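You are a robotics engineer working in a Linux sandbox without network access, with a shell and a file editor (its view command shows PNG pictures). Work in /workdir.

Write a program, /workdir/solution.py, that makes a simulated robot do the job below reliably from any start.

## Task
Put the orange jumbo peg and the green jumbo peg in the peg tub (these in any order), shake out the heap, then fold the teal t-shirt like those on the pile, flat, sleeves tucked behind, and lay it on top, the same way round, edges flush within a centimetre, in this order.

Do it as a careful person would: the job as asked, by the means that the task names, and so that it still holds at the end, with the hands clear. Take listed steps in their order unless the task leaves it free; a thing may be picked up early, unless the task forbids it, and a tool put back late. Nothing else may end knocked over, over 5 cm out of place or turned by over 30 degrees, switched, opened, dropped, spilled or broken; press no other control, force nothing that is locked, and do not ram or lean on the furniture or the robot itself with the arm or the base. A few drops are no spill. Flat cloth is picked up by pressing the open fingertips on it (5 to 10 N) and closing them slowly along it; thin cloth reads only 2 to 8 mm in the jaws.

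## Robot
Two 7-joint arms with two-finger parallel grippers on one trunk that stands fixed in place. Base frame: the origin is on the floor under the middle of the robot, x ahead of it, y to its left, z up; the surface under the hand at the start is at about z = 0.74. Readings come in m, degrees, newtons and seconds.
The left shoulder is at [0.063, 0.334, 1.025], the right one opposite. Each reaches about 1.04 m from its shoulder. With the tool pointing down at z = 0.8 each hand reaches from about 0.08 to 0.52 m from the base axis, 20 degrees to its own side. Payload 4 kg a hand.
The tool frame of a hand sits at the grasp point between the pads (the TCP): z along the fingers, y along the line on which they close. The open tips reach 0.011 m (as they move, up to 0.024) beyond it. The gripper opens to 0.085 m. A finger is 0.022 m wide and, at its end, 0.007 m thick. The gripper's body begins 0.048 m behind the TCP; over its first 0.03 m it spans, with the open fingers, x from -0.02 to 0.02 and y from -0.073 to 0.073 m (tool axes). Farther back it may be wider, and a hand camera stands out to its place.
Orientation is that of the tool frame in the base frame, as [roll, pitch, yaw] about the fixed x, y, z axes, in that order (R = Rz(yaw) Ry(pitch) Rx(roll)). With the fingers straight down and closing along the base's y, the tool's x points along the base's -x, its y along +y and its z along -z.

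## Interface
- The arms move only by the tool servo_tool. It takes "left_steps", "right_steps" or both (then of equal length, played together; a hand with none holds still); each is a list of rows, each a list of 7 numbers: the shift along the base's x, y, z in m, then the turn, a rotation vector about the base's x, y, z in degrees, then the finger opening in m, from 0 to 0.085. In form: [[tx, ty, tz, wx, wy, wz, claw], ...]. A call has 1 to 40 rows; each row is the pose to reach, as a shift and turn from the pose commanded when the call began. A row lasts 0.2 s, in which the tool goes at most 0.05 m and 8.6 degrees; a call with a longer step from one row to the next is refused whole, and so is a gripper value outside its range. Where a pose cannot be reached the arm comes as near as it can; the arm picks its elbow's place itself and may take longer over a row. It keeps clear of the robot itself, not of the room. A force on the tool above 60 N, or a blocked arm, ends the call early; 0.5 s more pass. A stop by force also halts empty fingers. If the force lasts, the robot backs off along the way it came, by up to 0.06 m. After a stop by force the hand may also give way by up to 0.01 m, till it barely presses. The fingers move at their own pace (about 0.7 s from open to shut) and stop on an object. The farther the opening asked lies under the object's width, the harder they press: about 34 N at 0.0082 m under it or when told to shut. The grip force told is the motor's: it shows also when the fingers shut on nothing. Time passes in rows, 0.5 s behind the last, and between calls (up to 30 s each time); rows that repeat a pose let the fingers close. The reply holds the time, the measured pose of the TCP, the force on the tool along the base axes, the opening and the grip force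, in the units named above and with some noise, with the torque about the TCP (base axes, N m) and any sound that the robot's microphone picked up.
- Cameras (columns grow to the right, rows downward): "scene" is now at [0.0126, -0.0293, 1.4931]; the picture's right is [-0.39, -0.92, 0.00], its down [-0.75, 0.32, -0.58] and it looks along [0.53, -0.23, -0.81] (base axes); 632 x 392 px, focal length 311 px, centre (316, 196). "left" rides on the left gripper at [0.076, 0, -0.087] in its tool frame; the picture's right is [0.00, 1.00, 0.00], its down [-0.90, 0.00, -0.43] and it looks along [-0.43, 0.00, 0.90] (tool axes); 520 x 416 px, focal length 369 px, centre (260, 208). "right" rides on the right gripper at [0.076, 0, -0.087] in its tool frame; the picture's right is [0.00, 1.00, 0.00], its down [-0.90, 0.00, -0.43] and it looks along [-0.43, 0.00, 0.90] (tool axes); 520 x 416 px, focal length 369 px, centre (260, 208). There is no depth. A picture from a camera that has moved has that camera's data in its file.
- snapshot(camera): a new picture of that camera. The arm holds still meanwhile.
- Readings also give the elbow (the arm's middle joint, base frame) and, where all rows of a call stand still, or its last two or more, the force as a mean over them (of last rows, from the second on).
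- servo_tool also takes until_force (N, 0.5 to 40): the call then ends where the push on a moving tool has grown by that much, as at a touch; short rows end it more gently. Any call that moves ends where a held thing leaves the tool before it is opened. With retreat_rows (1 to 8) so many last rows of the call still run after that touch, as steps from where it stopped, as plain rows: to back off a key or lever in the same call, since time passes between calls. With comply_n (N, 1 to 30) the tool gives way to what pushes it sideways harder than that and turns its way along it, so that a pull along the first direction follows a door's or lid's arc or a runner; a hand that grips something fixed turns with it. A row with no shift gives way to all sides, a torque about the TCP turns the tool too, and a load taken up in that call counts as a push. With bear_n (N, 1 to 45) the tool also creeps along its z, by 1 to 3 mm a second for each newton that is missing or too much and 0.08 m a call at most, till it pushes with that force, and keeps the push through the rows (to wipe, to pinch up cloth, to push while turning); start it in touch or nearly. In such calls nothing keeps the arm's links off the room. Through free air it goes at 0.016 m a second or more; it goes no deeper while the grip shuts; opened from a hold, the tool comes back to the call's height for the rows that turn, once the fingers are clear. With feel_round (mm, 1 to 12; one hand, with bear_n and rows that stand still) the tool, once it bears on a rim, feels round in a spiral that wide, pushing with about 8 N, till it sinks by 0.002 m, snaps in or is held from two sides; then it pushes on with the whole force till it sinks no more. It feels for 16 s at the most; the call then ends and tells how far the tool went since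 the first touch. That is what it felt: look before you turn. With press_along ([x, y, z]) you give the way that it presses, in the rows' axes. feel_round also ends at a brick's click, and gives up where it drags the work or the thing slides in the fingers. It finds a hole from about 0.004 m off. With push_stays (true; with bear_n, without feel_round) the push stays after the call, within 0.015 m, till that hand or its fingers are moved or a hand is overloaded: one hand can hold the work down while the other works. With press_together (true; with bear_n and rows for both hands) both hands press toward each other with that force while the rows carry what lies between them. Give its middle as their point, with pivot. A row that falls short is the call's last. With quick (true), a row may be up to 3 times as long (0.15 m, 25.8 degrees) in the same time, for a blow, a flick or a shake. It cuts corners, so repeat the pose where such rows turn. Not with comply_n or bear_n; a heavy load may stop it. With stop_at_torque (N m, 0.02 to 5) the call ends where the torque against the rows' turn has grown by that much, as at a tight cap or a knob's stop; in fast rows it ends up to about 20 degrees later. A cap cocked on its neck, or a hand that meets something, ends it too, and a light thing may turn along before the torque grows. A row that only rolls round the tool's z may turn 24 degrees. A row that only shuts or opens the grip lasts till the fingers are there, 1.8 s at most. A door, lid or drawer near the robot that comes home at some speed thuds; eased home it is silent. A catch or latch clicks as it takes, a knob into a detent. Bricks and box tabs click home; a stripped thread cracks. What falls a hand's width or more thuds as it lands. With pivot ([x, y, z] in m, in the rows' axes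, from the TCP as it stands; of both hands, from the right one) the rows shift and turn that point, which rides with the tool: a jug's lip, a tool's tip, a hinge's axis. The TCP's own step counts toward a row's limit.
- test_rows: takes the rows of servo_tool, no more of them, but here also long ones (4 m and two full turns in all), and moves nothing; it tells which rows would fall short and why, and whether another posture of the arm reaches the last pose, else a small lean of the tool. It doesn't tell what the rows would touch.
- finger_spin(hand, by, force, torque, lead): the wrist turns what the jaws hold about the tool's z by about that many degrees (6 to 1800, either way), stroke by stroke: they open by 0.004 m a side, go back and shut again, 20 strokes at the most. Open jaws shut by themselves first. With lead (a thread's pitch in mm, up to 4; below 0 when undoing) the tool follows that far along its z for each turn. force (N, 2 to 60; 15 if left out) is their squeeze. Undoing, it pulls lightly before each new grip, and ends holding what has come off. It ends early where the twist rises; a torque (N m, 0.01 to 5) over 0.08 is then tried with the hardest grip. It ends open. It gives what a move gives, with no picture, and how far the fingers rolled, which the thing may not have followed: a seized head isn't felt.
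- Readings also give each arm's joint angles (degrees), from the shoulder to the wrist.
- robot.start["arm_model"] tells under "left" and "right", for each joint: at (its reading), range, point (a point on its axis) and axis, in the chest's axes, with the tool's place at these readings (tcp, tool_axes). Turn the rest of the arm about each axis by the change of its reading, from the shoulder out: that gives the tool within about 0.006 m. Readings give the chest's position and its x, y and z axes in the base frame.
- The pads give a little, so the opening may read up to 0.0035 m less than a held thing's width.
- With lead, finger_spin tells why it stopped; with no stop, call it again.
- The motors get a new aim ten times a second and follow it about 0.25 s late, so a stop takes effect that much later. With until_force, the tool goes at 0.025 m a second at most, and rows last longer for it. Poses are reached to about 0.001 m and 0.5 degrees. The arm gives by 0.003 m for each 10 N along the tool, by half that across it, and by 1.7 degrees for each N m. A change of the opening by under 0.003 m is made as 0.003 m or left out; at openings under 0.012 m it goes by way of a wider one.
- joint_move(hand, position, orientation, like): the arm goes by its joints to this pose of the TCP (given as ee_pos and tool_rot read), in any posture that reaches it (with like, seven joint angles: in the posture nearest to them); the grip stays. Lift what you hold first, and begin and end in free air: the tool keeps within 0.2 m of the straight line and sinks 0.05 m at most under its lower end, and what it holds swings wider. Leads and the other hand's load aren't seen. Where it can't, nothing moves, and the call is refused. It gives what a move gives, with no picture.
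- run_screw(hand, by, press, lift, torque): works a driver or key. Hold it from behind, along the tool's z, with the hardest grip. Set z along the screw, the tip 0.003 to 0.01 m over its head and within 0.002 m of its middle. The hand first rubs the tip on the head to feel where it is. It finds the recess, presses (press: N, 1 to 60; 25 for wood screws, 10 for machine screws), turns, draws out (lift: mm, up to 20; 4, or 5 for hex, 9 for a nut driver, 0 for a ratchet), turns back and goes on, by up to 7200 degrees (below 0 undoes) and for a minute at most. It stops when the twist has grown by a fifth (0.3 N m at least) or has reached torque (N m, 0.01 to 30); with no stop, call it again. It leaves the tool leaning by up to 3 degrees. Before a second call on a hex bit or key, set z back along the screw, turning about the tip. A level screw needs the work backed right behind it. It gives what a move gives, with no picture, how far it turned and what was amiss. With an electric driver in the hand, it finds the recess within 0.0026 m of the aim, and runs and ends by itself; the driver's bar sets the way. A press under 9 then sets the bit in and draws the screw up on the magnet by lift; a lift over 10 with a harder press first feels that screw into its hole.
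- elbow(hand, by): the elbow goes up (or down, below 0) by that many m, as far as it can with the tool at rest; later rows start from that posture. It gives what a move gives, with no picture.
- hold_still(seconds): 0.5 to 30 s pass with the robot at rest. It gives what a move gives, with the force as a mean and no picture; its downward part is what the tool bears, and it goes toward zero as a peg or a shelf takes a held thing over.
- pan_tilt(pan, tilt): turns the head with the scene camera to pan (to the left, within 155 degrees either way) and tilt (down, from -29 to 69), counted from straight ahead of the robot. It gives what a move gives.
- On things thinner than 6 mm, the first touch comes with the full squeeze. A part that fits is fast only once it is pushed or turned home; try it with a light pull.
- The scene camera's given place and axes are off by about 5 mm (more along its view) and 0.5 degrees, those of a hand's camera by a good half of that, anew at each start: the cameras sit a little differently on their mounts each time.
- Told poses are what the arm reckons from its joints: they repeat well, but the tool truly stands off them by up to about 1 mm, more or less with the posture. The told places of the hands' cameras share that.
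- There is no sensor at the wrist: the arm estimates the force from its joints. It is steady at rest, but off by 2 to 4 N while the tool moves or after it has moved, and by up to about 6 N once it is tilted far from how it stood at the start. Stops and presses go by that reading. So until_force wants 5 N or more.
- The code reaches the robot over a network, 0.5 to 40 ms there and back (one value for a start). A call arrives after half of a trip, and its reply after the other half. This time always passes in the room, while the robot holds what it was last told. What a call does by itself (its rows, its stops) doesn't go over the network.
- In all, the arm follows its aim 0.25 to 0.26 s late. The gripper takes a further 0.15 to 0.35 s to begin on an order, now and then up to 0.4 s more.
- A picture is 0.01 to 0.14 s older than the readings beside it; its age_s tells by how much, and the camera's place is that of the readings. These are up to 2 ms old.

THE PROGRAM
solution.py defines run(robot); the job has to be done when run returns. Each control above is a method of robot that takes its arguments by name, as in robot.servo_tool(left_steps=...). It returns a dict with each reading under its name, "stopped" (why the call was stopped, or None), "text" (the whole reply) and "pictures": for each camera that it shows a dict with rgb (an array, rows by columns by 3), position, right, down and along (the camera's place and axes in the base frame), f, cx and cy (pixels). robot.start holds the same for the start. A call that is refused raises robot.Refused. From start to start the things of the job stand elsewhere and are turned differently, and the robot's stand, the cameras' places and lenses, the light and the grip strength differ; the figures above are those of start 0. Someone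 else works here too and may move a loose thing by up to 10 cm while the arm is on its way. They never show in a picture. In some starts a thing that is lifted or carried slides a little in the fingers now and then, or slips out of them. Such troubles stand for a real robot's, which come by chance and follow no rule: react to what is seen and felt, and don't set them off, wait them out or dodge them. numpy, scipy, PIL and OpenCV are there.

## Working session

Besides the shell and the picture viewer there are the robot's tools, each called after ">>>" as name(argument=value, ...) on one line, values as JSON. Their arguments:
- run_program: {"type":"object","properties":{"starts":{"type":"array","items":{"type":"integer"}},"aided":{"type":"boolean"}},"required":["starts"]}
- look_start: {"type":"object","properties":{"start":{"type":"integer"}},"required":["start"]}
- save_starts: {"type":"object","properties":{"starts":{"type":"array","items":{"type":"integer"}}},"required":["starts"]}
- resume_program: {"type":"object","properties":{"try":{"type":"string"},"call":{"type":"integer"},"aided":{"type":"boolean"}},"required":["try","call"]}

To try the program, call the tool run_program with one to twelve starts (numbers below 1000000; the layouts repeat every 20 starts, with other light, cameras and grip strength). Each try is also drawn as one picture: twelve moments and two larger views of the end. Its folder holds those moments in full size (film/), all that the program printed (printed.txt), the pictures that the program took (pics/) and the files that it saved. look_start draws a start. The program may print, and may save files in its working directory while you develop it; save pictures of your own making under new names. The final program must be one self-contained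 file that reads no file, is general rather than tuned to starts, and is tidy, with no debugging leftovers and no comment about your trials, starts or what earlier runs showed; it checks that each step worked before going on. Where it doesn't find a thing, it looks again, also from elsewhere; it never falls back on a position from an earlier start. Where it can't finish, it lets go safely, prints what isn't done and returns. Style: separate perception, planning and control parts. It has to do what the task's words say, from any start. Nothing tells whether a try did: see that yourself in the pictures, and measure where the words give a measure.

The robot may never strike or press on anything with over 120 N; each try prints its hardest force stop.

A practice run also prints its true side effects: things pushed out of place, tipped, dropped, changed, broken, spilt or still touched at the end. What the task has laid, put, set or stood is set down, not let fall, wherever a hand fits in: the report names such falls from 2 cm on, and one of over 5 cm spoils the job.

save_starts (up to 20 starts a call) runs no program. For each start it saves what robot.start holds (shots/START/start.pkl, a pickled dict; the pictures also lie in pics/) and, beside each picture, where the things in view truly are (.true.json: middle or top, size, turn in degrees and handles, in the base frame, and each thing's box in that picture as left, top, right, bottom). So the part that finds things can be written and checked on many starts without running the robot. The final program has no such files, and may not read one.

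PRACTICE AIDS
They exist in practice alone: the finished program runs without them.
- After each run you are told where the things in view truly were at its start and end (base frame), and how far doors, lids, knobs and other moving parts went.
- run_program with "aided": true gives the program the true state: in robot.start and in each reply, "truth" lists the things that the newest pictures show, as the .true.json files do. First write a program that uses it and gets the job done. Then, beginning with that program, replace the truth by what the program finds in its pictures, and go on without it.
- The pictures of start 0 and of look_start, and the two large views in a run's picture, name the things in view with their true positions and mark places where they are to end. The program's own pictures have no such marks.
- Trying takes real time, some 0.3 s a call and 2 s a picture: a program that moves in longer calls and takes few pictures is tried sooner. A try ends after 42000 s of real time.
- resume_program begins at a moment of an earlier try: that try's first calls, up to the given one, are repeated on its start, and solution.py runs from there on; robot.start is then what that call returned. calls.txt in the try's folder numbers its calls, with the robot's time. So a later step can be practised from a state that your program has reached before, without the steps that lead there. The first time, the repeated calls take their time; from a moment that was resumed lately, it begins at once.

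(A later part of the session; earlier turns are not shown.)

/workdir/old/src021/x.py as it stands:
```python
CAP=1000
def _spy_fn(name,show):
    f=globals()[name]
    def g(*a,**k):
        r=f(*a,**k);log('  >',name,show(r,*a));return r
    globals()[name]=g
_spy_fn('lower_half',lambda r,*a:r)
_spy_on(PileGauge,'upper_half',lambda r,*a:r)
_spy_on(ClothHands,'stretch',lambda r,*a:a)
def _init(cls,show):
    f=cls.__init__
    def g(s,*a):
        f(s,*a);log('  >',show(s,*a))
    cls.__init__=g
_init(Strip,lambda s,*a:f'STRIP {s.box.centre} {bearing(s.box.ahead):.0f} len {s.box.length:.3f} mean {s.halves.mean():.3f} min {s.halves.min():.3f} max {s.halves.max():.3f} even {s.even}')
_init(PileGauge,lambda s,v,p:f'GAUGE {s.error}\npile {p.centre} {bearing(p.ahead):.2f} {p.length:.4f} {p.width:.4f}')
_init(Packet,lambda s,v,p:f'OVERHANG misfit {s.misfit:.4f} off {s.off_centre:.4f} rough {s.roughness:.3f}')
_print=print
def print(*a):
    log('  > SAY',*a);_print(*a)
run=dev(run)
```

```bash
cd /workdir; cat src/30_planning.py src/40_control.py
```

```text
# ---------------------------------------------------------------- planning

class Bench:
    """The free strip of the table between the pile and the tub, and what stands round it."""

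    def __init__(self, pile, tub):
        self.pile, self.tub = pile, tub

    @property
    def near(self):
        return self.pile.centre[0] - self.pile.length / 2

    @property
    def middle(self):
        return (self.pile.centre[1] - self.pile.width / 2 + self.tub.centre[1] + self.tub.width / 2) / 2

    @property
    def width(self):
        return 2 * (self.pile.centre[1] - self.pile.width / 2 - self.middle)

    def place(self, ahead, aside=0.0):
        """A place by its way from the pile's near edge and to the left of the strip's middle."""
        return np.array([self.near + ahead, self.middle + aside])

    def obstacles(self, points):
        """How far points lie outside the pile, the tub and the unknown ground behind the pile, each with its top."""
        behind = np.max(self.pile.centre + [0.15, 0.02] - points, -1)
        return ((self.pile.distance(points), PILE_TOP), (self.tub.distance(points), TUB_RIM), (behind, TABLE + 0.12))

    def free(self, points, margin):
        """Which points lie on the bare table with a margin round them."""
        return (points[..., 0] > self.near - 0.03) & np.all([away > margin for away, _ in self.obstacles(points)], 0)

    def room(self, points):
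        """How far points in the air are from the table and what stands on it."""
        heights = points[..., 2]
        return np.min([heights - TABLE] + [np.maximum(away, heights - top)
                                           for away, top in self.obstacles(points[..., :2])], 0)


class Stop:
    """A place for the fingertips, with the bearing that the jaws close along.

    With level set, both fingertips stay equally high. favour is the way that the fingers should best point.
    """

    def __init__(self, tip, jaws, level=False, favour=-UP, gap=0.0):
        self.tip, self.jaws, self.level, self.favour, self.gap = np.array(tip, float), jaws, level, unit(favour), gap

    def poses(self):
        for azimuth in (self.jaws + 90, self.jaws - 90):
            upright = tool(azimuth)
            if self.level:
                leans = [(lean, azimuth) for lean in range(-55, 56, 5)]
            else:
                leans = [(0, 0)] + [(lean, azimuth + k) for lean in (15, 30, 45, 60, 75) for k in range(0, 360, 45)]
            for lean, toward in leans:
                rot = Rotation.from_rotvec(np.radians(lean) * at(-left_of(heading(toward)), 0.0)) * upright
                yield Pose(self.tip - tip_reach(self.gap) * rot.apply(UP), rot, self.gap)


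class Swing(Stop):
    """A stop at which the hand keeps its stance to the cloth's edge, and may only swing about that edge.

    The stance is the fingers' lean across the jaws, and the jaws' twist from square to the edge.
    """

    def __init__(self, tip, edge, stance, best, swings):
        lean, jaws = stance[0], edge - 90 + stance[1]
        self.leaning = Rotation.from_rotvec(np.radians(lean) * at(heading(jaws), 0.0))
        self.swings = [Rotation.from_rotvec(-np.radians(swing) * at(heading(edge), 0.0)) for swing in (best, *swings)]
        super().__init__(tip, jaws, favour=(self.swings[0] * self.leaning).apply(-UP))

    def poses(self):
        for azimuth in (self.jaws + 90, self.jaws - 90):
            for swing in self.swings:
                rot = swing * self.leaning * tool(azimuth)
                yield Pose(self.tip - tip_reach(0.0) * rot.apply(UP), rot, 0.0)


class Here(Stop):
    """The stop at which a hand already is."""

    def __init__(self, pose):
        super().__init__(pose.tip, pose.jaws, favour=pose.ahead)
        self.pose = pose

    def poses(self):
        yield self.pose


class Planner:
    """Chooses how the hands lean, so that the arms keep at ease and clear of each other and of the bench."""

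    def __init__(self, kinematics):
        self.kinematics, self.bench = kinematics, None

    def options(self, hand, stop, other_body=None):
        """The poses that reach a stop, with their postures, bodies and costs."""
        arm, found = self.kinematics[hand], []
        for pose in stop.poses():
            q = arm.posture(pose.p, pose.rot)
            if q is None:
                continue
            body = arm.body(q)
            room = self.bench.room(body) if self.bench else body[:, 2] - TABLE
            cost = (0.02 * np.degrees(np.arccos(np.clip(pose.ahead @ stop.favour, -1, 1)))
                    + 0.002 * abs(np.degrees(q[6])) + 0.2 * max(0.0, 15 - arm.ease(q))
                    + 200 * max(0.0, 0.008 - np.delete(room - BALLS, FINGER_BALL).min()))
            if other_body is not None:
                cost += self.crowding(body[None], other_body[None])[0, 0]
            found.append((pose, q, body, cost))
        return found

    @staticmethod
    def crowding(left, right):
        """The cost of each pair of bodies for being too near each other."""
        apart = distance.cdist(left.reshape(-1, 3), right.reshape(-1, 3)).reshape(len(left), len(BALLS), len(right), -1)
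        room = (apart - BALLS[:, None, None] - BALLS).min((1, 3))
        return 60 * np.maximum(0.0, 0.04 - room) + 300 * np.maximum(0.0, 0.01 - room)

    def easiest_jaws(self, hand, point, wanted, care, other_body=None):
        """The bearing of the jaws for a pinch at a point: the wanted one, unless another is easier by care a degree."""
        def cost(twist):
            options = self.options(hand, Stop(at(point, TABLE + 0.005), wanted + twist, True), other_body)
            return min([o[3] for o in options], default=np.inf) + care * abs(twist)
        return wanted + min((0, -15, 15, -30, 30, -45, 45, -65, 65, 90), key=cost)

    def track(self, stops, other_body=None):
        """The cheapest poses through stops, each a dict of hand: stop, as a like list with their mean cost."""
        hands = list(stops[0])
        total, trail, before = None, [], None
        for stop in stops:
            options = [self.options(hand, stop[hand], other_body) for hand in hands]
            if not all(options):
                return None, np.inf
            costs = [np.array([o[3] for o in each]) for each in options]
            here = costs[0]
            if len(hands) == 2:
                here = costs[0][:, None] + costs[1] + self.crowding(*(np.array([o[2] for o in each]) for each in options))
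            picks = []
            if before:
                for axis, (old, new) in enumerate(zip(before, options)):
                    joints = [np.degrees([o[1][4:] for o in each]) for each in (old, new)]
                    turns = [np.array([o[0].rot.as_quat() for o in each]) for each in (old, new)]
                    angle = np.degrees(2 * np.arccos(np.clip(np.abs(turns[0] @ turns[1].T), 0, 1)))
                    jump = np.abs(joints[0][:, None] - joints[1]).max(2)
                    ways = np.moveaxis(total, axis, -1)[..., None] + (angle / 40) ** 2 + 100 * (jump > 110)
                    picks.append(np.moveaxis(ways.argmin(-2), -1, axis))
                    total = np.moveaxis(ways.min(-2), -1, axis)
                here = here + total
            total, before = here, options
            trail.append((options, picks))
        index = list(np.unravel_index(total.argmin(), total.shape))
        track = []
        for options, picks in reversed(trail):
            track.append({hand: each[k][0] for hand, each, k in zip(hands, options, index)})
            for axis in reversed(range(len(picks))):
                index[axis] = picks[axis][tuple(index)]
        return track[::-1], float(total.min()) / len(stops)

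    def best_track(self, choices, other_body=None, good=1.5):
        """The track of the first list of stops that is good, or else of the cheapest."""
        best = (None, 8.0)
        for stops in choices:
            best = min(best, self.track(stops, other_body), key=lambda plan: plan[1])
            if best[1] < good:
                break
        if best[0] is None:
            raise Trouble("the arms can't get there")
        return best[0]

    def lookout(self, hand, centre, height, other_body=None):
        """A pose that puts a hand's camera as straight above a place as the arm can."""
        arm = self.kinematics[hand]
        for tilt in range(0, 50, 7):
            for azimuth in (0.0, arm.azimuth(centre) / 2, arm.azimuth(centre)):
                rot = tool(azimuth, CAMERA_PITCH - tilt)
                camera = at(centre - height * np.tan(np.radians(tilt)) * heading(azimuth), TABLE + height)
                pose = Pose(camera - rot.apply(CAMERA_PLACE), rot, OPEN)
                q = arm.posture(pose.p, pose.rot)
                if q is not None and arm.ease(q) > 6 and (
                        other_body is None or self.crowding(arm.body(q)[None], other_body[None])[0, 0] == 0):
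                    return pose
        raise Trouble("no place to look from")


def tub_stops(tub, spot):
    """Over a spot in the tub, given along its length, and down to its floor; a peg comes to lie across the tub."""
    return [Stop(at(tub.place(spot, 0.0), z), bearing(tub.ahead), True) for z in (TUB_RIM + 0.025, TABLE + 0.01)]


def heap_grip(cloth, bench):
    """A pinch point a little inside the heap's farthest tip that is on the bare table or else on the pile."""
    points = cloth.map.points(cloth.depth > 0.015)
    for allowed, floor in ((bench.free(points, 0.05), TABLE), (bench.pile.distance(points) < -0.025, PILE_TOP),
                           (bench.free(points, 0.015), TABLE)):
        if allowed.any():
            return points[allowed][np.linalg.norm(points[allowed] - points.mean(0), axis=1).argmax()], floor
    raise Trouble("no part of the shirt lies where it can be pinched")


def free_grip(cloth, bench, wanted):
    """The pinch point on the cloth that is nearest to a wanted one and leaves room for the fingers."""
    points = cloth.map.points(cloth.depth > 0.009)
    points = points[bench.free(points, 0.04)]
    apart = np.linalg.norm(points - wanted, axis=1)
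    if not np.any(apart < 0.1):
        raise Trouble("there is no room to pinch the shirt there")
    return points[apart.argmin()] if apart.min() > 0.003 else wanted


def hem_sides(fit, front_up):
    """For each hand the side of the hem that it takes, and whether the shirt will then hang back on to the robot."""
    left = -1 if front_up else 1
    if abs(wrap(bearing(left * left_of(fit.down)) - 90)) < 115:
        return {"left": left, "right": -left}, True
    return {"left": -left, "right": left}, False


def trail_stops(bench, hand, grip, jaws):
    """One hand lifts the shirt clear of the table, then draws it toward its own side so that the far tip trails."""
    way, centre = SIDE[hand] * heading(70), bench.place(0.21)
    path = [(-0.13, 0.58), (-0.15, 0.52), (-0.08, 0.42), (0.05, 0.30), (0.19, 0.21), (0.33, 0.15)]
    stops = [Stop(at((grip + centre - 0.13 * way) / 2, TABLE + 0.28), jaws)]
    return stops + [Stop(at(centre + along * way, TABLE + height), jaws) for along, height in path]


class Pair:
    """Where two hands hold the shirt: the middle between them, the bearing from right to left, and the spacing."""

    def __init__(self, tips, jaws):
        self.centre, line = (tips["left"] + tips["right"])[:2] / 2, (tips["left"] - tips["right"])[:2]
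        self.bearing, self.span = bearing(line), float(np.linalg.norm(line))
        self.height = (tips["left"][2] + tips["right"][2]) / 2 - TABLE
        self.twist = {hand: jaws[hand] - self.bearing for hand in HANDS}

    def stops(self, centre, z, facing=90.0, span=None, **how):
        half = (self.span if span is None else span) / 2 * heading(facing)
        return {hand: Stop(at(centre + SIDE[hand] * half, z), facing + self.twist[hand], **how) for hand in HANDS}

    def carry(self, centre, facing, low, high, least=1):
        """Stops that take the pair to another place and bearing, rising from one height to another."""
        turn = wrap(facing - self.bearing)
        count = max(least, int(np.ceil(abs(turn) / 30)))
        return [self.stops(self.centre + share * (centre - self.centre), TABLE + low + share * (high - low),
                           self.bearing + share * turn) for share in np.arange(1, count + 1) / count]


def lay_stops(pair, end, way, facing, drop):
    """The hanging shirt touches down and is drawn out flat along a bearing till the hands are at the end; they leave."""
    travel, lean = drop + 0.06, at(0.4 * heading(way), -1.0)
    path = [(0.88, 0.91), (0.5, 0.52), (0.11, 0.11), (0.0, 0.0)]
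    stops = pair.carry(end - travel * heading(way), facing, pair.height, pair.height - 0.03)
    stops += [pair.stops(end - back * travel * heading(way), TABLE + 0.016 + up * drop, facing, favour=lean)
              for back, up in path]
    return stops + [pair.stops(end + ahead * heading(way), TABLE + up, facing, favour=lean)
                    for ahead, up in ((0.025, 0.035), (0.0, 0.16))]


def side_fold_stops(fit, grip, jaws, crease, landing):
    """A pinch at the shirt's side goes over to its mirror image behind a crease, and wipes the edge flat as it leaves."""
    across, along = fit.local(grip)
    radius, inward = abs(across - crease), -np.sign(crease) * left_of(fit.down)
    twist = wrap(jaws - bearing(inward), 180)
    path = [(-radius * np.cos(a), max(landing, 0.012 + 0.75 * radius * np.sin(a)), 1 - np.cos(a))
            for a in np.radians([45, 90, 135, 165, 180])]
    path += [(radius + 0.03, landing + 0.008, 2), (radius + 0.035, 0.11, 2)]
    return [Stop(at(grip, TABLE + 0.005), jaws, True)] + [
        Stop(at(fit.place(crease, along) + by * inward, TABLE + up), jaws - untwist * twist, favour=at(-0.2 * inward, -1.0))
        for by, up, untwist in path]


class Laying:
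    """The way of both hands that lifts the strip by its shoulders and folds it in half as they lay it on the pile.

    Paths over the pile are (along it from its middle, height above its top, best swing of the fingers, and the
    other swings allowed where those are few). At the end of the lower half the right hand's camera has to see the hem.
    """

    STANCES = [{"left": (-left, 0), "right": (right, twist)} for left, right, twist in
               ((20, 25, 0), (30, 30, 0), (45, 36, 0), (25, 45, -20), (25, 50, -35))]
    LIFT = [(0.025, 0.08), (0.125, 0.28), (0.165, 0.47)]
    PATHS = {"hang": [(0.063, 0.445, 0)],
             "lower half": [(0.058, 0.381, 0), (-0.017, 0.347, 0), (-0.118, 0.295, 0), (-0.127, 0.238, 10, (0, 20))],
             "upper half": [(-0.076, 0.204, -10), (-0.016, 0.152, -20), (0.034, 0.084, -30), (0.052, 0.028, -30)],
             "wipe": [(0.109, 0.025, -30), (0.114, 0.13, -10)]}
    LEEWAY = {"lower half": np.array([0.04, 0.04]), "upper half": np.array([0.03, 0.006])}
    HEM_PLACE = 0.075

    def __init__(self, planner, grips, pile):
        self.pile, self.wider = pile, 0.0
        self.pair = Pair({hand: at(grips[hand], TABLE) for hand in HANDS}, dict.fromkeys(HANDS, 0.0))
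        track = iter(planner.best_track(map(self.stops, self.STANCES)))
        self.pinch, self.lift = next(track), [next(track) for _ in self.LIFT]
        self.parts = {name: [next(track) for _ in path] for name, path in self.PATHS.items()}

    def stops(self, stances):
        def both(centre, z, facing, best=0, swings=range(-40, 41, 10)):
            half = self.pair.span / 2 * heading(facing)
            return {hand: Swing(at(centre + SIDE[hand] * half, z), facing, stances[hand], best, swings) for hand in HANDS}

        centre, facing = self.pair.centre, self.pair.bearing
        return ([both(centre, TABLE + 0.005, facing, swings=())]
                + [both(centre + by * heading(facing - 90), TABLE + up, facing) for by, up in self.LIFT]
                + [both(self.pile.place(along, 0.0), PILE_TOP + up, bearing(self.pile.left), *swings)
                   for path in self.PATHS.values() for along, up, *swings in path])

    def part(self, name, shift, up=0.0):
        """A part of the way, shifted along and across the pile, with the hands as wide as the stretched cloth."""
        return [{hand: pose.but(shift=at(shift[0] * self.pile.ahead
                                         + (shift[1] + SIDE[hand] * self.wider / 2) * self.pile.left, up))
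                 for hand, pose in poses.items()} for poses in self.parts[name]]
# ---------------------------------------------------------------- control

class Arms:
    """The arms, moved by absolute poses, with the head and the cameras."""

    def __init__(self, robot, kinematics):
        self.robot, self.kinematics = robot, kinematics
        self.reply, self.head = robot.start, robot.start["head pan, tilt"]
        self.pose = {}
        for hand in HANDS:
            gap = 0.0 if self.reply[hand + "_grasp_force"] > 3 else min(OPEN, self.gap(hand))
            self.pose[hand] = self.measured(hand, gap)

    def measured(self, hand, gap):
        rot = Rotation.from_euler("xyz", self.reply[hand + "_tool_rot"], degrees=True)
        return Pose(self.reply[hand + "_ee_pos"], rot, gap)

    def gap(self, hand):
        return self.reply[hand + "_finger_gap"]

    def force(self, hand):
        return np.array(self.reply[hand + "_contact_force"])

    def body(self, hand):
        return self.kinematics[hand].body(np.radians(self.reply[hand + "_joint angles"]))

    def play(self, rows, **options):
        """Run lists of poses, one per hand. Returns why the robot stopped early, or None."""
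        count = max(len(r) for r in rows.values())
        rows = {hand: r + [r[-1]] * (count - len(r)) for hand, r in rows.items()}
        for first in range(0, count, 40):
            steps = {}
            for hand, poses in rows.items():
                now = self.pose[hand]
                steps[hand + "_steps"] = [
                    [*(pose.p - now.p).tolist(), *(pose.rot * now.rot.inv()).as_rotvec(degrees=True).tolist(),
                     float(np.clip(pose.gap, 0.0, OPEN))] for pose in poses[first:first + 40]]
            self.reply = self.robot.servo_tool(**steps, **options)
            trouble = self.reply["stopped"]
            for hand, poses in rows.items():
                aim = poses[first:first + 40][-1]
                there = self.measured(hand, aim.gap)
                miss = np.linalg.norm(there.p - aim.p)
                if "out of reach" in self.reply["text"] and (miss > 0.006 or aim.angle_to(there) > 4):
                    trouble = trouble or "out of reach"
                self.pose[hand] = there if trouble or "bear_n" in options or miss > 0.004 else aim
            if trouble:
                return trouble
        return None

    def rows(self, waypoints, step=0.045, turn=8.0, rest=0):
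        """Rows through waypoints, each a dict of hand: pose; the hands reach each waypoint together."""
        rows = {hand: [] for point in waypoints for hand in point}
        now = {hand: self.pose[hand] for hand in rows}
        for point in waypoints:
            goal = {**now, **point}
            count = int(np.ceil(max(max(np.linalg.norm(goal[h].p - now[h].p) / step,
                                        goal[h].angle_to(now[h]) / turn, 1.0) for h in rows)))
            for hand in rows:
                rows[hand] += [now[hand].toward(goal[hand], k / count) for k in range(1, count + 1)]
            now = goal
        return {hand: r + [r[-1]] * rest for hand, r in rows.items()}

    def go(self, *waypoints, step=0.045, turn=8.0, rest=0, **options):
        return self.play(self.rows(waypoints, step, turn, rest), **options)

    def set_gap(self, hands, gap, rows=1, **options):
        return self.play({hand: [self.pose[hand].toward(self.pose[hand].but(gap=gap), k / rows)
                                 for k in range(1, rows + 1)] for hand in hands}, **options)

    def shift(self, hand, by, **options):
        return self.go({hand: self.pose[hand].but(shift=by)}, **options)

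    def holds(self, hand, thickness):
        return self.pose[hand].gap <= thickness < self.gap(hand)

    def travel(self, hand, pose):
        """Go through free air to a pose, in the elbow-up posture."""
        now = self.pose[hand]
        if now.tip[2] < TABLE + 0.095 or abs(now.gap - pose.gap) > 0.002:
            self.go({hand: now.but(gap=pose.gap, shift=max(0.0, TABLE + 0.1 - now.tip[2]) * UP)})
        q = self.kinematics[hand].posture(pose.p, pose.rot)
        like = {} if q is None else {"like": np.degrees(q).tolist()}
        try:
            self.reply = self.robot.joint_move(hand=hand, position=pose.p.tolist(),
                                               orientation=pose.rot.as_euler("xyz", degrees=True).tolist(), **like)
            self.pose[hand] = self.measured(hand, pose.gap)
        except self.robot.Refused:
            self.go({hand: pose})
        if np.linalg.norm(self.pose[hand].p - pose.p) > 0.02:
            raise Trouble(f"the {hand} hand didn't get through")

    def park(self, *hands):
        for hand in hands:
            pose = Pose([0.36, 0.46 * SIDE[hand], 1.1], tool(15 * SIDE[hand], 75), OPEN)
            if np.linalg.norm(self.pose[hand].p - pose.p) > 0.01:
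                self.travel(hand, pose)

    def turn_head(self, pan, tilt):
        if np.abs(np.subtract(self.head, (pan, tilt))).max() > 1:
            self.reply, self.head = self.robot.pan_tilt(pan=float(pan), tilt=float(tilt)), (pan, tilt)

    def view(self, camera):
        picture = self.robot.snapshot(camera=camera)["pictures"][camera]
        return View(picture, self.gap(camera) if camera in HANDS else None)


class ClothHands:
    """What the hands do with cloth. Each move checks that they still hold it."""

    LOOSE_GAP = 0.026

    def __init__(self, arms):
        self.arms = arms

    def holds(self, hand):
        return self.arms.holds(hand, 0.0008)

    def check(self, hands, stopped=None):
        for hand in hands:
            if not self.holds(hand):
                raise Trouble(f"the {hand} hand doesn't hold the shirt")
        if stopped:
            raise Trouble(f"the move was stopped: {stopped}")

    def hover(self, poses):
        for hand, pose in poses.items():
            self.arms.travel(hand, pose.opened(OPEN).but(shift=0.045 * UP - 0.07 * pose.ahead))

    def pinch(self, poses, floor=TABLE, thickness=0.01, gap=0.042):
        """Press the open fingertips on the cloth and close them slowly along it."""
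        def seated(clear):
            return {hand: pose.opened(gap).but(
                shift=(floor + clear + 0.011 * abs(pose.rot.as_matrix()[2, 0]) - pose.tip[2]) * UP)
                for hand, pose in poses.items()}

        def close(shares):
            return self.arms.play({hand: [self.arms.pose[hand].but(gap=share * gap) for share in shares + [0.0] * 3]
                                   for hand in poses}, bear_n=float(7 + bias), press_along=[0, 0, -1])

        bias = np.clip(np.mean([self.arms.force(hand)[2] for hand in poses]), 0.0, 3.0)
        stopped = self.arms.go(seated(thickness + 0.03), seated(thickness + 0.008), seated(thickness))
        if not stopped and close([1.0] * (2 + round(thickness / 0.003)) + [0.8, 0.6, 0.4, 0.2]):
            stopped = close([])
        self.check(poses, stopped)

    def carry(self, track, step=0.04, rest=0):
        self.check(track[0], self.arms.go(*track, step=step, rest=rest))

    def shake(self, hands, stroke=0.09):
        poses = {hand: self.arms.pose[hand] for hand in hands}
        self.check(hands, self.arms.play({hand: [pose.but(shift=-stroke * UP), pose] * 2 + [pose]
                                          for hand, pose in poses.items()}, quick=True))

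    def pair(self):
        poses = self.arms.pose
        return Pair({hand: poses[hand].tip for hand in HANDS}, {hand: poses[hand].jaws for hand in HANDS})

    def stretch(self, widest):
        """Draw the hands apart till the cloth between them is taut."""
        pair = self.pair()
        way = at(heading(pair.bearing), 0.0)

        def apart(by):
            return {hand: self.arms.pose[hand].but(shift=SIDE[hand] * by / 2 * way) for hand in HANDS}

        def tension():
            return (self.arms.force("right") - self.arms.force("left")) @ way / 2

        if tension() < 3 and widest > pair.span + 0.004:
            self.arms.go(apart(widest - pair.span), step=0.005, until_force=5)
            if tension() > 5:
                self.arms.go(apart(-0.002 * tension()))
        self.check(HANDS)

    def release(self, track):
        """Open the fingers a little and leave along a track."""
        self.arms.set_gap(track[0], self.LOOSE_GAP)
        self.arms.go(*[{hand: pose.but(gap=self.LOOSE_GAP) for hand, pose in poses.items()} for poses in track], step=0.03)

    def put_down(self, place):
        """Lower whatever a hand still holds to a place on the table, and let go."""
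        held = [hand for hand in HANDS if self.holds(hand)]
        for hand in HANDS:
            if hand not in held:
                self.arms.park(hand)
        if held:
            middle = np.mean([self.arms.pose[hand].tip for hand in held], 0)
            if middle[2] > TABLE + 0.05:
                over = at(place - middle[:2], max(0.0, TABLE + 0.15 - middle[2]))
                self.arms.go({hand: self.arms.pose[hand].but(shift=over) for hand in held})
                for height, options in ((0.07, {}), (0.005, {"step": 0.005, "until_force": 6})):
                    self.arms.go({hand: self.arms.pose[hand].but(shift=(TABLE + height - self.arms.pose[hand].tip[2]) * UP)
                                  for hand in held}, **options)
            self.arms.set_gap(held, 0.04)
            self.arms.park(*held)
```

```bash
cd /workdir; cat src/50_job.py; sed -n 165,176p src/20_perception.py
```

```text
# ---------------------------------------------------------------- the job

class Lookout:
    """Finds the things of the job: roughly with the head, then from above with a hand."""

    HEAD_TURNS = ((-5, 55), (-35, 50), (25, 50), (-5, 69), (-5, 38))

    def __init__(self, arms, planner):
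        self.arms, self.planner = arms, planner

    def from_above(self, hand, centre, height):
        pose = self.planner.lookout(hand, centre, height, self.arms.body(OTHER[hand]))
        self.arms.travel(hand, pose.but(gap=0.0) if self.arms.holds(hand, PEG_THICKNESS) else pose)
        return self.arms.view(hand)

    def places(self, colour, z, least_area, last):
        """Places to look at: where the thing was last, then wherever the head sees its colour."""
        if last is not None:
            yield last
        for pan, tilt in self.HEAD_TURNS:
            self.arms.turn_head(pan, tilt)
            points, _ = find_patch(self.arms.view("scene"), colour, (0.8, 0.0), z, 0.68, least_area, 0.004)
            if points is not None:
                yield points.mean(0)

    def tub(self, last=None):
        """The tub's box, and a view of it and of the table before it."""
        for place in self.places("purple", TUB_RIM, 0.004, last and last.centre):
            for _ in range(2):
                view = self.from_above("right", place - [0.1, 0.0], 0.42)
                points, whole = find_patch(view, "purple", place, TUB_RIM, 0.3, 0.004)
                if points is None:
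                    break
                box = tightest_box(points, last.ahead) if last else tightest_box(points)
                if whole and 0.09 < box.width and box.length < 0.16 and np.linalg.norm(box.centre - place) < 0.06:
                    return box, view
                place = box.centre
        raise Trouble("the peg tub isn't to be found")

    def pile(self, last=None):
        """The box of the pile's top."""
        for place in self.places("pink", PILE_TOP, 0.015, last and last.centre):
            for _ in range(3):
                view = self.from_above("left", place, 0.42)
                points, whole = find_patch(view, "pink", place, PILE_TOP - 0.021, 0.3, 0.015)
                if points is None:
                    break
                box = pile_box(points)
                if whole and 0.15 < box.width and box.length < 0.27 and np.linalg.norm(box.centre - place) < 0.03:
                    return box
                place = box.centre
        raise Trouble("the pile isn't to be found")

    def peg(self, colour, tub, view):
        """A peg's middle and the way to its jaws."""
        views = [view]
        for offset in ((-0.25, 0.0), (-0.1, 0.25), (0.1, 0.0), (-0.1, -0.15), None):
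            peg = find_peg(views[-1], colour, views[-1].position[:2], 0.27)
            if peg:
                return peg
            if offset:
                views.append(self.from_above("right", tub.centre + offset, 0.4))
        for view in views:
            peg = find_peg(view, colour, view.position[:2], 0.27, [PEG_ON_ARM])
            if peg:
                return peg
        raise Trouble(f"the {colour} peg isn't to be found")

    def shirt(self, last=None):
        """All of the shirt, as it lies."""
        for place in self.places("teal", TABLE + 0.02, 0.008, last):
            for height in (0.58, 0.62, 0.68):
                hand = "left" if place[1] > 0.05 else "right"
                self.arms.park(OTHER[hand])
                cloth = Cloth(self.from_above(hand, place - [0.07, 0.0], height), place)
                if not cloth.found:
                    break
                if cloth.whole:
                    return cloth
                place = (cloth.points.min(0) + cloth.points.max(0)) / 2
        raise Trouble("the teal t-shirt isn't to be found")


class Job:
    """The steps of the task. Each looks, acts, and looks again till its work is seen to be done."""

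    def __init__(self, robot):
        kinematics = {hand: Kinematics(robot.start, hand) for hand in HANDS}
        self.arms, self.planner = Arms(robot, kinematics), Planner(kinematics)
        self.hands, self.look = ClothHands(self.arms), Lookout(self.arms, self.planner)
        self.bench = None

    def survey(self):
        self.arms.park("right", "left")
        pile = self.look.pile()
        self.arms.park("left")
        self.bench = self.planner.bench = Bench(pile, self.look.tub()[0])

    def plan(self, hand, stops):
        track = self.planner.best_track([[{hand: stop} for stop in stops]], self.arms.body(OTHER[hand]))
        return [poses[hand] for poses in track]

    def put_pegs_away(self):
        """Put the pegs in the tub side by side. One that was seen there and shows nowhere lies under the other."""
        seen_inside = set()
        for _ in range(10):
            self.bench.tub, view = self.look.tub(self.bench.tub)
            inside = {colour: peg_in_tub(view, colour, self.bench.tub) for colour in ("green", "orange")}
            seen_inside |= {colour for colour, place in inside.items() if place is not None}
            missing = [colour for colour, place in inside.items() if place is None
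                       and (colour not in seen_inside or find_peg(view, colour, view.position[:2], 0.27))]
            if not missing:
                return
            taken = [self.bench.tub.local(place)[0] for place in inside.values() if place is not None]
            spot = -0.021 if taken and taken[0] > 0 else 0.021
            peg = self.look.peg(missing[0], self.bench.tub, view)
            try:
                self.set_peg_down(self.pick_peg(missing[0], peg, spot), spot)
            except Trouble as trouble:
                print(f"{missing[0]} peg: {trouble}")
                self.hands.put_down(self.bench.tub.centre + [-0.2, 0.0])
        raise Trouble("the pegs aren't both in the tub")

    def pick_peg(self, colour, peg, spot):
        """Take a peg by its spring. Returns the way from the fingertips to its middle, in the tool's axes."""
        arms, hand = self.arms, "right"
        for _ in range(4):
            over = Stop(at(peg[0], TABLE + 0.011), bearing(peg[1]) + 90, True)
            grasp = self.plan(hand, [over] + tub_stops(self.bench.tub, spot))[0]
            arms.travel(hand, grasp.but(shift=0.12 * UP, gap=OPEN))
            before, peg = peg, find_peg(arms.view(hand), colour, peg[0], 0.15, [PEG_ON_SIDE, PEG_ON_ARM])
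            if peg is None:
                raise Trouble("it is no longer where it was")
            if np.linalg.norm(peg[0] - before[0]) < 0.015 and abs(peg[1] @ before[1]) > 0.97:
                break
        middle, way = peg
        rot = Rotation.from_euler("z", wrap(bearing(way) - bearing(before[1]), 180), degrees=True) * grasp.rot
        grasp = Pose(at(middle + 0.007 * way, TABLE) - tip_reach(0.037) * rot.apply(UP), rot, 0.037)
        arms.go({hand: grasp.but(shift=0.06 * UP)})
        arms.go({hand: grasp.but(shift=-0.002 * UP)}, step=0.003, until_force=6)
        if arms.pose[hand].tip[2] > TABLE + 0.019:
            raise Trouble("a finger met something")
        arms.shift(hand, 0.003 * UP)
        arms.set_gap([hand], 0.0)
        arms.shift(hand, (TUB_RIM + 0.025 - arms.pose[hand].tip[2]) * UP)
        return rot.inv().apply(at(-0.007 * way, 0.0))

    def set_peg_down(self, offset, spot):
        arms, hand = self.arms, "right"
        for _ in range(3):
            if not arms.holds(hand, PEG_THICKNESS):
                break
            over, low = (pose.but(shift=-pose.rot.apply(offset)) for pose in
                         self.plan(hand, [Here(arms.pose[hand])] + tub_stops(self.bench.tub, spot))[1:])
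            arms.go({hand: over}, step=0.03)
            if arms.holds(hand, PEG_THICKNESS) and tub_stayed(arms.view(hand), self.bench.tub):
                arms.go({hand: low}, step=0.003, until_force=5)
                if arms.pose[hand].tip[2] < TUB_RIM - 0.012:
                    arms.set_gap([hand], 0.03)
                    arms.shift(hand, 0.09 * UP)
                    return
            self.bench.tub, _ = self.look.tub(self.bench.tub)
        raise Trouble("it doesn't go into the tub" if arms.holds(hand, PEG_THICKNESS) else "it isn't in the fingers")

    def shake_out(self, cloth):
        """Pass the shirt from tip to farthest tip, shaking it each time, and lay it out between two far tips."""
        point, floor = heap_grip(cloth, self.bench)
        hand, outward, thickness = ("left" if point[1] > self.bench.middle else "right"), cloth.outward(point), 0.02
        self.arms.park(OTHER[hand])
        for least_length in (None, 0.47, 0.42, 0.38, 0.0):
            holder = OTHER[hand]
            if least_length is not None:
                point, outward, length = self.trailing_tip(hand)
                floor, thickness = TABLE, 0.01
            jaws = self.planner.easiest_jaws(hand, point, bearing(outward) + 90, 0.003, self.arms.body(holder))
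            track = self.plan(hand, [Stop(at(point, floor + 0.005), jaws, True), Stop(at(point, floor + 0.12), jaws)])
            self.hands.hover({hand: track[0]})
            self.hands.pinch({hand: track[0]}, floor, thickness)
            if least_length is not None:
                if length > least_length and self.hands.holds(holder):
                    break
                self.arms.park(holder)
            track = self.plan(hand, [Here(self.arms.pose[hand])] + trail_stops(self.bench, hand, point, jaws))
            self.hands.carry([{hand: pose} for pose in track[1:3]])
            self.hands.shake([hand])
            self.hands.carry([{hand: pose} for pose in track[3:]])
            hand = holder
        self.raise_pair(0.42, 0.53)
        self.lay_pair(self.bench.place(0.43, 0.06), 10.0, 100.0, 0.28)

    def trailing_tip(self, hand):
        """A pinch point at the tip that trails from the other hand, the way out there, and the cloth's length."""
        held = self.arms.pose[OTHER[hand]].tip
        near = self.bench.place(0.21) + SIDE[hand] * 0.1 * heading(70)
        cloth = Cloth(self.look.from_above(hand, near - [0.04, 0.0], 0.42), near, half=0.3)
        if not cloth.found:
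            raise Trouble("the shirt's trailing end isn't in view")
        tip = cloth.extreme(cloth.points[np.linalg.norm(cloth.points - held[:2], axis=1).argmax()] - held[:2])
        outward = cloth.outward(tip)
        if not self.bench.free(tip, 0.01):
            raise Trouble("the shirt's trailing end isn't on the bare table")
        return tip - 0.016 * outward, outward, float(np.linalg.norm(at(tip, TABLE) - held))

    def here(self):
        return {hand: Here(self.arms.pose[hand]) for hand in HANDS}

    def raise_pair(self, height, widest):
        """Lift the shirt in both hands before the robot, draw it taut and shake it."""
        stops = self.hands.pair().carry(self.bench.place(0.17), 90.0, 0.05, height, 3)
        self.hands.carry(self.planner.best_track([[self.here()] + stops])[1:])
        self.hands.stretch(widest)
        self.hands.shake(HANDS)

    def lay_pair(self, end, way, facing, drop):
        """Lay the hanging shirt out; nearer to the robot and with a shorter draw where the arms need that."""
        track = self.planner.best_track(
            ([self.here()] + lay_stops(self.hands.pair(), end - [nearer, 0.0], way, facing, drop - shorter)
             for nearer, shorter in ((0.0, 0.0), (0.03, 0.0), (0.03, 0.04), (0.05, 0.0), (0.05, 0.06), (0.08, 0.0))), good=3.0)
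        self.hands.carry(track[1:-2], step=0.035)
        self.hands.release(track[-2:])
        self.arms.park("left", "right")

    def pinch_pair(self, choices, care, height):
        """Pinch with both hands. Each choice gives every hand a point and the bearing that its jaws should best have."""
        def stops(choice):
            first = {hand: Stop(at(point, TABLE + 0.005), self.planner.easiest_jaws(hand, point, jaws, care), True)
                     for hand, (point, jaws) in choice.items()}
            pair = Pair({hand: first[hand].tip for hand in HANDS}, {hand: first[hand].jaws for hand in HANDS})
            return [first] + pair.carry(self.bench.place(0.17), 90.0, 0.05, height, 3)

        poses = self.planner.best_track(map(stops, choices))[0]
        self.arms.park(*HANDS)
        self.hands.hover(poses)
        self.hands.pinch(poses)

    def lay_by_tips(self, cloth):
        """Take the shirt by the tip that hung lowest and the far tip that is farthest from it, and lay it out again."""
        lowest = cloth.extreme(heading(190))
        farthest = max((cloth.extreme(heading(way)) for way in (65, -45)), key=lambda tip: np.linalg.norm(tip - lowest))
        grips = [(free_grip(cloth, self.bench, tip - 0.016 * cloth.outward(tip)), bearing(cloth.outward(tip)) + 90)
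                 for tip in sorted([lowest, farthest], key=lambda tip: -tip[1])]
        self.pinch_pair([dict(zip(HANDS, grips)), dict(zip(HANDS, grips[::-1]))], 0.003, 0.45)
        self.raise_pair(0.45, 0.5)
        self.lay_pair(self.bench.place(0.43, 0.06), 10.0, 100.0, 0.32)

    def folding_place(self, along):
        """A place on the middle line of the shirt as it is to lie for folding: as straight ahead as there is room."""
        aside = min(max(-self.bench.middle, -0.02), self.bench.width / 2 - 0.228)
        return self.bench.place(max(0.0, 0.33 - self.bench.near), aside) + along * heading(5)

    def lay_by_hem(self, cloth, fit):
        """Take the shirt by its hem and lay it on its front: collar near, or else a quarter turn short of that."""
        sides, back_on = hem_sides(fit, cloth.front_up)
        self.pinch_pair([{hand: (free_grip(cloth, self.bench, fit.place(side * 0.14, SHIRT_LENGTH - 0.013)),
                                 bearing(fit.down) + 90) for hand, side in sides.items()}], 0.006, 0.52)
        self.raise_pair(0.52, self.hands.pair().span + 0.012)
        pair = self.hands.pair()
        self.arms.turn_head(bearing(pair.centre), 50)
        if (hangs_front_on(self.arms.view("scene"), at(pair.centre, TABLE + 0.3), heading(pair.bearing))
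                or (cloth.front_up and not back_on)):
            self.lay_pair(self.bench.place(0.2, self.bench.width / 2 - 0.05), 90.0, 0.0, self.bench.width - 0.16)
        else:
            self.lay_pair(self.folding_place(0.42), 5.0, 95.0, 0.39)

    def lay_by_shoulders(self, cloth, fit):
        """Take the shirt by its shoulders, so that a turned-up hem falls out, and lay it down as it was."""
        self.pinch_pair([{hand: (free_grip(cloth, self.bench, fit.neck + SIDE[hand] * 0.125 * left_of(fit.down)
                                           + 0.06 * fit.down), bearing(fit.down) + 90) for hand in HANDS}], 0.006, 0.48)
        self.raise_pair(0.48, self.hands.pair().span + 0.008)
        self.lay_pair(self.folding_place(0.065), 185.0, 95.0, 0.34)

    def spread(self):
        """Shake the shirt out, and lay it out till it lies flat on its front with its collar toward the robot."""
        self.arms.park(*HANDS)
        lifts = np.inf
        for _ in range(12):
            cloth = self.look.shirt(self.bench.place(0.25) if lifts < np.inf else None)
            fit = ShirtFit(cloth)
            in_line = not cloth.front_up and abs(bearing(fit.down)) < 20
            if lifts < np.inf and in_line and fit.flat:
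                return cloth, fit
            lifts += 1
            try:
                if lifts < 8 and in_line and fit.shows_top and fit.turn_up > 0.018:
                    self.lay_by_shoulders(cloth, fit)
                elif lifts < 7 and fit.shows_hem:
                    self.lay_by_hem(cloth, fit)
                elif lifts < 4 and cloth.area > 0.045 and np.ptp(cloth.points @ heading(100)) > 0.36:
                    self.lay_by_tips(cloth)
                else:
                    self.shake_out(cloth)
                    lifts = 0
            except Trouble as trouble:
                print(f"spreading the shirt: {trouble}")
                self.hands.put_down(self.bench.place(0.2))
        raise Trouble("the shirt doesn't come to lie flat")

    def fold_side(self, cloth, fit, crease):
        """Fold one side onto the shirt's back, by the sleeve and the hem's corner."""
        side = np.sign(crease)
        outward = side * left_of(fit.down)
        sleeve = cloth.extreme(outward, fit.place(side * 0.2, 0.12), 0.09) - 0.02 * outward
        corner = cloth.extreme(outward, fit.place(side * 0.16, SHIRT_LENGTH - 0.035), 0.02) - 0.014 * outward
        grips = [free_grip(cloth, self.bench, point) for point in (sleeve, corner)]

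        def stops(hands):
            paths = [side_fold_stops(fit, grip, self.planner.easiest_jaws(hand, grip, bearing(outward), 0.03),
                                     crease, landing) for hand, grip, landing in zip(hands, grips, (0.026, 0.015))]
            return [dict(zip(hands, both)) for both in zip(*paths)]

        far_first = HANDS if side < 0 else HANDS[::-1]
        track = self.planner.best_track(map(stops, (far_first, far_first[::-1])))
        self.arms.park(*HANDS)
        self.hands.hover(track[0])
        self.hands.pinch(track[0], thickness=0.016)
        self.hands.carry(track[1:-2], step=0.025)
        self.hands.release(track[-2:])
        self.arms.park(*HANDS)

    def fold_sides(self, cloth, fit):
        """Fold both sides in. The creases allow for what a pinch gathers; the first draws the shirt a little its way."""
        self.fold_side(cloth, fit, 0.115)
        self.fold_side(self.look.shirt(fit.place(0.0, 0.21)), fit, -0.103)

    def pinch_shoulders(self, fit):
        """Take the strip by its shoulders. Returns the way from there onto the pile."""
        for _ in range(3):
            strip = Strip(self.look.shirt(fit.place(0.0, 0.21)), fit.down)
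            if not strip.even:
                raise Trouble("the sides aren't folded in evenly")
            laying = Laying(self.planner, strip.shoulders(), self.bench.pile)
            self.arms.park(*HANDS)
            self.hands.hover(laying.pinch)
            try:
                self.hands.pinch(laying.pinch, gap=0.05)
                return laying
            except Trouble as trouble:
                print(f"taking the shoulders: {trouble}")
                self.hands.put_down(laying.pair.centre)
        raise Trouble("the shoulders can't be pinched")

    def lay_on_pile(self, fit):
        """Lift the strip by its shoulders, lay its lower half on the pile and fold its upper half over that."""
        pile = self.bench.pile = self.look.pile(self.bench.pile)
        self.arms.park(*HANDS)
        self.arms.turn_head(bearing(pile.centre), 52)
        gauge = PileGauge(self.arms.view("scene"), pile)
        laying = self.pinch_shoulders(fit)
        self.hands.carry(laying.lift)
        self.hands.stretch(laying.pair.span + 0.012)
        laying.wider = self.hands.pair().span - laying.pair.span
        self.lay_half(laying, "lower half", lambda: lower_half(self.arms.view("right"), pile) - [laying.HEM_PLACE, 0.0],
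                      [0.011, 0.0045], [0.7, 1.0])
        shift = self.lay_half(laying, "upper half", lambda: gauge.upper_half(self.arms.view("scene")),
                              [0.005, 0.006], [1.0, 0.7])
        self.hands.release(laying.part("wipe", shift * [0, 1]))
        self.arms.park("right")
        packet = Packet(self.look.from_above("left", pile.centre, 0.42), pile)
        self.arms.park(*HANDS)
        return packet

    def lay_half(self, laying, name, measure, within, gain):
        """Lay a half of the strip down; lift it and lay it anew where it is seen to be off. Returns the shift of its way."""
        shift = np.zeros(2)
        for tries_left in (2, 1, 0):
            if name == "lower half":
                self.hands.carry(laying.part("hang", shift), rest=10)
            self.hands.carry(laying.part(name, shift), step=0.025)
            error = np.nan_to_num(measure())
            if np.all(np.abs(error) < within) or not tries_left:
                return shift
            self.hands.carry(laying.part(name, shift, 0.02)[-2::-1], step=0.025)
            shift = np.clip(shift - error * gain, -laying.LEEWAY[name], laying.LEEWAY[name])

    def fold_shirt(self):
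        """Shake the shirt out, fold it and lay it on the pile; from the start again till it is seen to lie neatly."""
        for attempt in range(10):
            try:
                cloth, fit = self.spread()
                self.fold_sides(cloth, fit)
                if self.lay_on_pile(fit).neat(min(1.0, attempt / 3)):
                    return
                print("folding the shirt: it doesn't lie neatly on the pile")
            except Trouble as trouble:
                print(f"folding the shirt: {trouble}")
                self.hands.put_down(self.bench.place(0.2))
        raise Trouble("the shirt doesn't come to lie neatly on the pile")

    def let_go(self):
        try:
            self.hands.put_down(self.bench.place(0.2) if self.bench else np.array([0.5, 0.0]))
        except Trouble:
            self.arms.set_gap(HANDS, OPEN)


def run(robot):
    job = Job(robot)
    steps = [(job.survey, "finding the pile and the tub"), (job.put_pegs_away, "putting the pegs in the tub"),
             (job.fold_shirt, "shaking out the t-shirt, folding it and laying it on the pile")]
    for done, (step, _) in enumerate(steps):
        try:
            step()
        except (Trouble, robot.Refused) as trouble:
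            job.let_go()
            print(f"Stopped: {trouble}. Not done: {'; '.join(name for _, name in steps[done:])}.")
            return
    print("Done: the pegs are in the tub and the t-shirt lies folded on the pile.")
    outline = np.vstack([half_outline, half_outline[::-1] * [1, -1]]) / 1000
    best, size = (0.0, None, 0), round(0.048 / plan.cell)
    for angle in angles:
        corners = np.round((outline @ turn2(angle).T / plan.cell + size) * 8 + 3.5).astype(np.int32)
        peg = cv2.resize(cv2.fillPoly(np.zeros((16 * size + 8,) * 2, np.float32), [corners], 1), None,
                         fx=1 / 8, fy=1 / 8, interpolation=cv2.INTER_AREA)
        rim = edge_field(peg, 0.2)
        by_edges = sum(cv2.filter2D(a, -1, b) for a, b in zip(edges, rim)) / np.hypot(*rim).sum()
        window = cv2.dilate((peg > 0.5).astype(np.uint8), plan.disc(0.005)).astype(np.float32)
        window /= window.sum()
        peg -= (peg * window).sum()
        peg /= np.sqrt((peg ** 2 * window).sum())
```

```bash
cd /workdir; cat dev/mk.sh dev/x.py; wc dev/hooks.py dev/common.py; cat dev/hooks.py; ls; ls runs | tail -30
```

```text
#!/bin/bash
# mk.sh : build solution.py = src + dev hooks + helpers + experiment
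cd /workdir; cat src/*.py dev/hooks.py dev/common.py dev/x.py > solution.py; python3 -m py_compile solution.py
CAP=500
def _spy_fn(name,show):
    f=globals()[name]
    def g(*a,**k):
        r=f(*a,**k);log('  >',name,show(r,*a));return r
    globals()[name]=g
_spy_fn('lower_half',lambda r,*a:r)
_spy_on(PileGauge,'upper_half',lambda r,*a:r)
_spy_on(ClothHands,'stretch',lambda r,*a:a)
def _init(cls,show):
    f=cls.__init__
    def g(s,*a):
        f(s,*a);log('  >',show(s,*a))
    cls.__init__=g
_init(Strip,lambda s,*a:f'STRIP {s.box.centre} {bearing(s.box.ahead):.0f} len {s.box.length:.3f} mean {s.halves.mean():.3f} min {s.halves.min():.3f} max {s.halves.max():.3f} even {s.even}')
_init(PileGauge,lambda s,v,p:f'GAUGE {s.error}\npile {p.centre} {bearing(p.ahead):.2f} {p.length:.4f} {p.width:.4f}')
_init(Packet,lambda s,v,p:f'OVERHANG misfit {s.misfit:.4f} off {s.off_centre:.4f} rough {s.roughness:.3f}')
_lp=Job.lay_on_pile
def _lp2(s,fit):
    try: r=_lp(s,fit)
    except Trouble as t:
        print('FAILED',t);raise TimeoutError('first cycle')
    print('neat',r.neat(0),r.neat(1));A=s.arms;p=s.bench.pile
    def side():
        rot=tool(110,18);pose=Pose(at(p.centre-.17*heading(110),TABLE+.07),rot,OPEN)
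        if A.kinematics['right'].posture(pose.p,pose.rot) is not None:
            A.travel('right',pose.but(shift=.12*UP));A.go({'right':pose});A.view('right');log('  > PIC S right');A.shift('right',.12*UP);A.park('right')
    side()
    spots=[p.place(a,b) for a,b in((-.06,.03),(-.015,.03),(.03,.03),(.03,-.03),(-.015,-.03),(-.06,-.03))]
    T=[t.opened(.03) for t in s.plan('left',[Stop(at(q,PILE_TOP+.045),bearing(p.left),True) for q in spots])]
    A.travel('left',T[0].but(shift=.07*UP))
    for t in T:
        A.go({'left':A.pose['left'].but(shift=max(0,t.p[2]-A.pose['left'].p[2])*UP)},{'left':t},{'left':t.but(shift=-.026*UP)},step=.03)
    A.shift('left',.06*UP)
    Packet(s.look.from_above('left',p.centre,.42),p);A.park('left')
    raise TimeoutError('first cycle')
Job.lay_on_pile=_lp2
_print=print
def print(*a):
    log('  > SAY',*a);_print(*a)
run=dev(run)
  60  238 3240 dev/hooks.py
   1    0    1 dev/common.py
  61  238 3241 total

# ================= DEV ONLY =================
import time as _time, traceback as _tb
np.set_printoptions(precision=3,suppress=True,linewidth=200)
def log(*a):
    with open('log.txt','a') as f: f.write(' '.join(str(x) for x in a)+'\n')
CAP=720;NOW=[0]
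class Spy:
    def __init__(s,r): s.r=r;s.start=r.start;s.Refused=r.Refused;s.n=0;s.t=_time.time();s.truth=r.start.get('truth')
    def shirt(s):
        for t in s.truth or []:
            if 'teal' in t['name']: return t
    def __getattr__(s,name):
        f=getattr(s.r,name)
        def g(**k):
            try: rep=f(**k)
            except s.Refused as e:
                log('REFUSED',name,str(e)[:300]);raise
            s.n+=1
            NOW[0]=rep.get('time',NOW[0])
            if rep.get('truth'): s.truth=rep['truth']
            if name=='snapshot':
                t=s.shirt()
                log(f'#{s.n} snap',k['camera'],*(['own',np.array(t['own_corners']).ravel(),'neck',t['neck'],'open',t['lies_open'],'top',t['top_z'],'corners',np.array(t['corners']).ravel()] if t and rep.get('truth') else []))
            elif 'time' in rep:
                hs=[h for h in HANDS if h+'_steps' in k or k.get('hand')==h]
                o={a:b for a,b in k.items() if not a.endswith('_steps') and a not in('position','orientation','like','hand')}
                n=len(k.get('left_steps') or k.get('right_steps') or [])
                log(f'#{s.n}',name[:5],n,o or '',f"t={rep['time']} real={_time.time()-s.t:.0f}",('STOP '+rep['stopped'][:110]) if rep['stopped'] else '',*[l[:160] for l in rep['text'].split('\n') if 'reach' in l or 'sound' in l or 'heard' in l])
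                for h in hs: log('     ',h[0],np.array(rep[h+'_ee_pos']),'F',rep[h+'_contact_force'],'gap',rep[h+'_finger_gap'],rep[h+'_grasp_force'],'q',np.array(rep[h+'_joint angles']).round().astype(int))
            return rep
        return g
def _spy_on(cls,name,show):
    f=getattr(cls,name)
    def g(*a,**k):
        t=_time.time();r=f(*a,**k);log('  >',name,show(r,*a[1:]),f'({_time.time()-t:.1f}s)' if _time.time()-t>1 and cls is Planner else '');return r
    setattr(cls,name,g)
_spy_on(Planner,'track',lambda r,*a:(round(r[1],2),r[0] and {h[0]:[int(round(np.degrees(np.arccos(min(1,-t[h].ahead[2]))))) for t in r[0]] for h in r[0][0]}))
_spy_on(Job,'trailing_tip',lambda r,*a:r)
_shake=ClothHands.shake
def _shake2(s,*a,**k):
    _shake(s,*a,**k)
ClothHands.shake=_shake2
_spy_on(Job,'lay_by_tips',lambda r,*a:'done')
_spy_on(Job,'lay_by_hem',lambda r,*a:'done')
_spy_on(Job,'lay_by_shoulders',lambda r,*a:'done')
_spy_on(Job,'shake_out',lambda r,*a:'done')
_fi=ShirtFit.__init__
def _fi2(s,c):
    _fi(s,c);log(f'  > FIT area {c.area:.3f} front {c.front_up} cover {s.cover:.2f} spill {s.spill:.3f} hem {s.hem:.2f} top {s.top:.2f} up {s.turn_up:.3f} down {bearing(s.down):.0f} collar',s.collar)
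    if NOW[0]>CAP and not(s.flat and abs(bearing(s.down))<20 and not c.front_up): raise TimeoutError('cap')
ShirtFit.__init__=_fi2
_hf=hangs_front_on
def hangs_front_on(*a):
    r=_hf(*a);log('  > front_on',r);return r
def dev(fn):
    def run(robot):
        try: fn(Spy(robot))
        except Exception: log(_tb.format_exc());print('EXC',_tb.format_exc().strip().split('\n')[-1][-100:])
    return run
__pycache__
dev
old
pics
runs
shots
solution.py
src
start0
view
021_start230
021_start231
021_start233
021_start234
021_start237
021_start239
022_start240
022_start241
022_start242
022_start243
022_start244
022_start245
022_start246
022_start247
022_start248
022_start249
022_start250
022_start251
023_start252
023_start253
023_start254
023_start255
023_start256
023_start257
023_start258
023_start259
023_start261
023_start262
023_start265
023_start266
```

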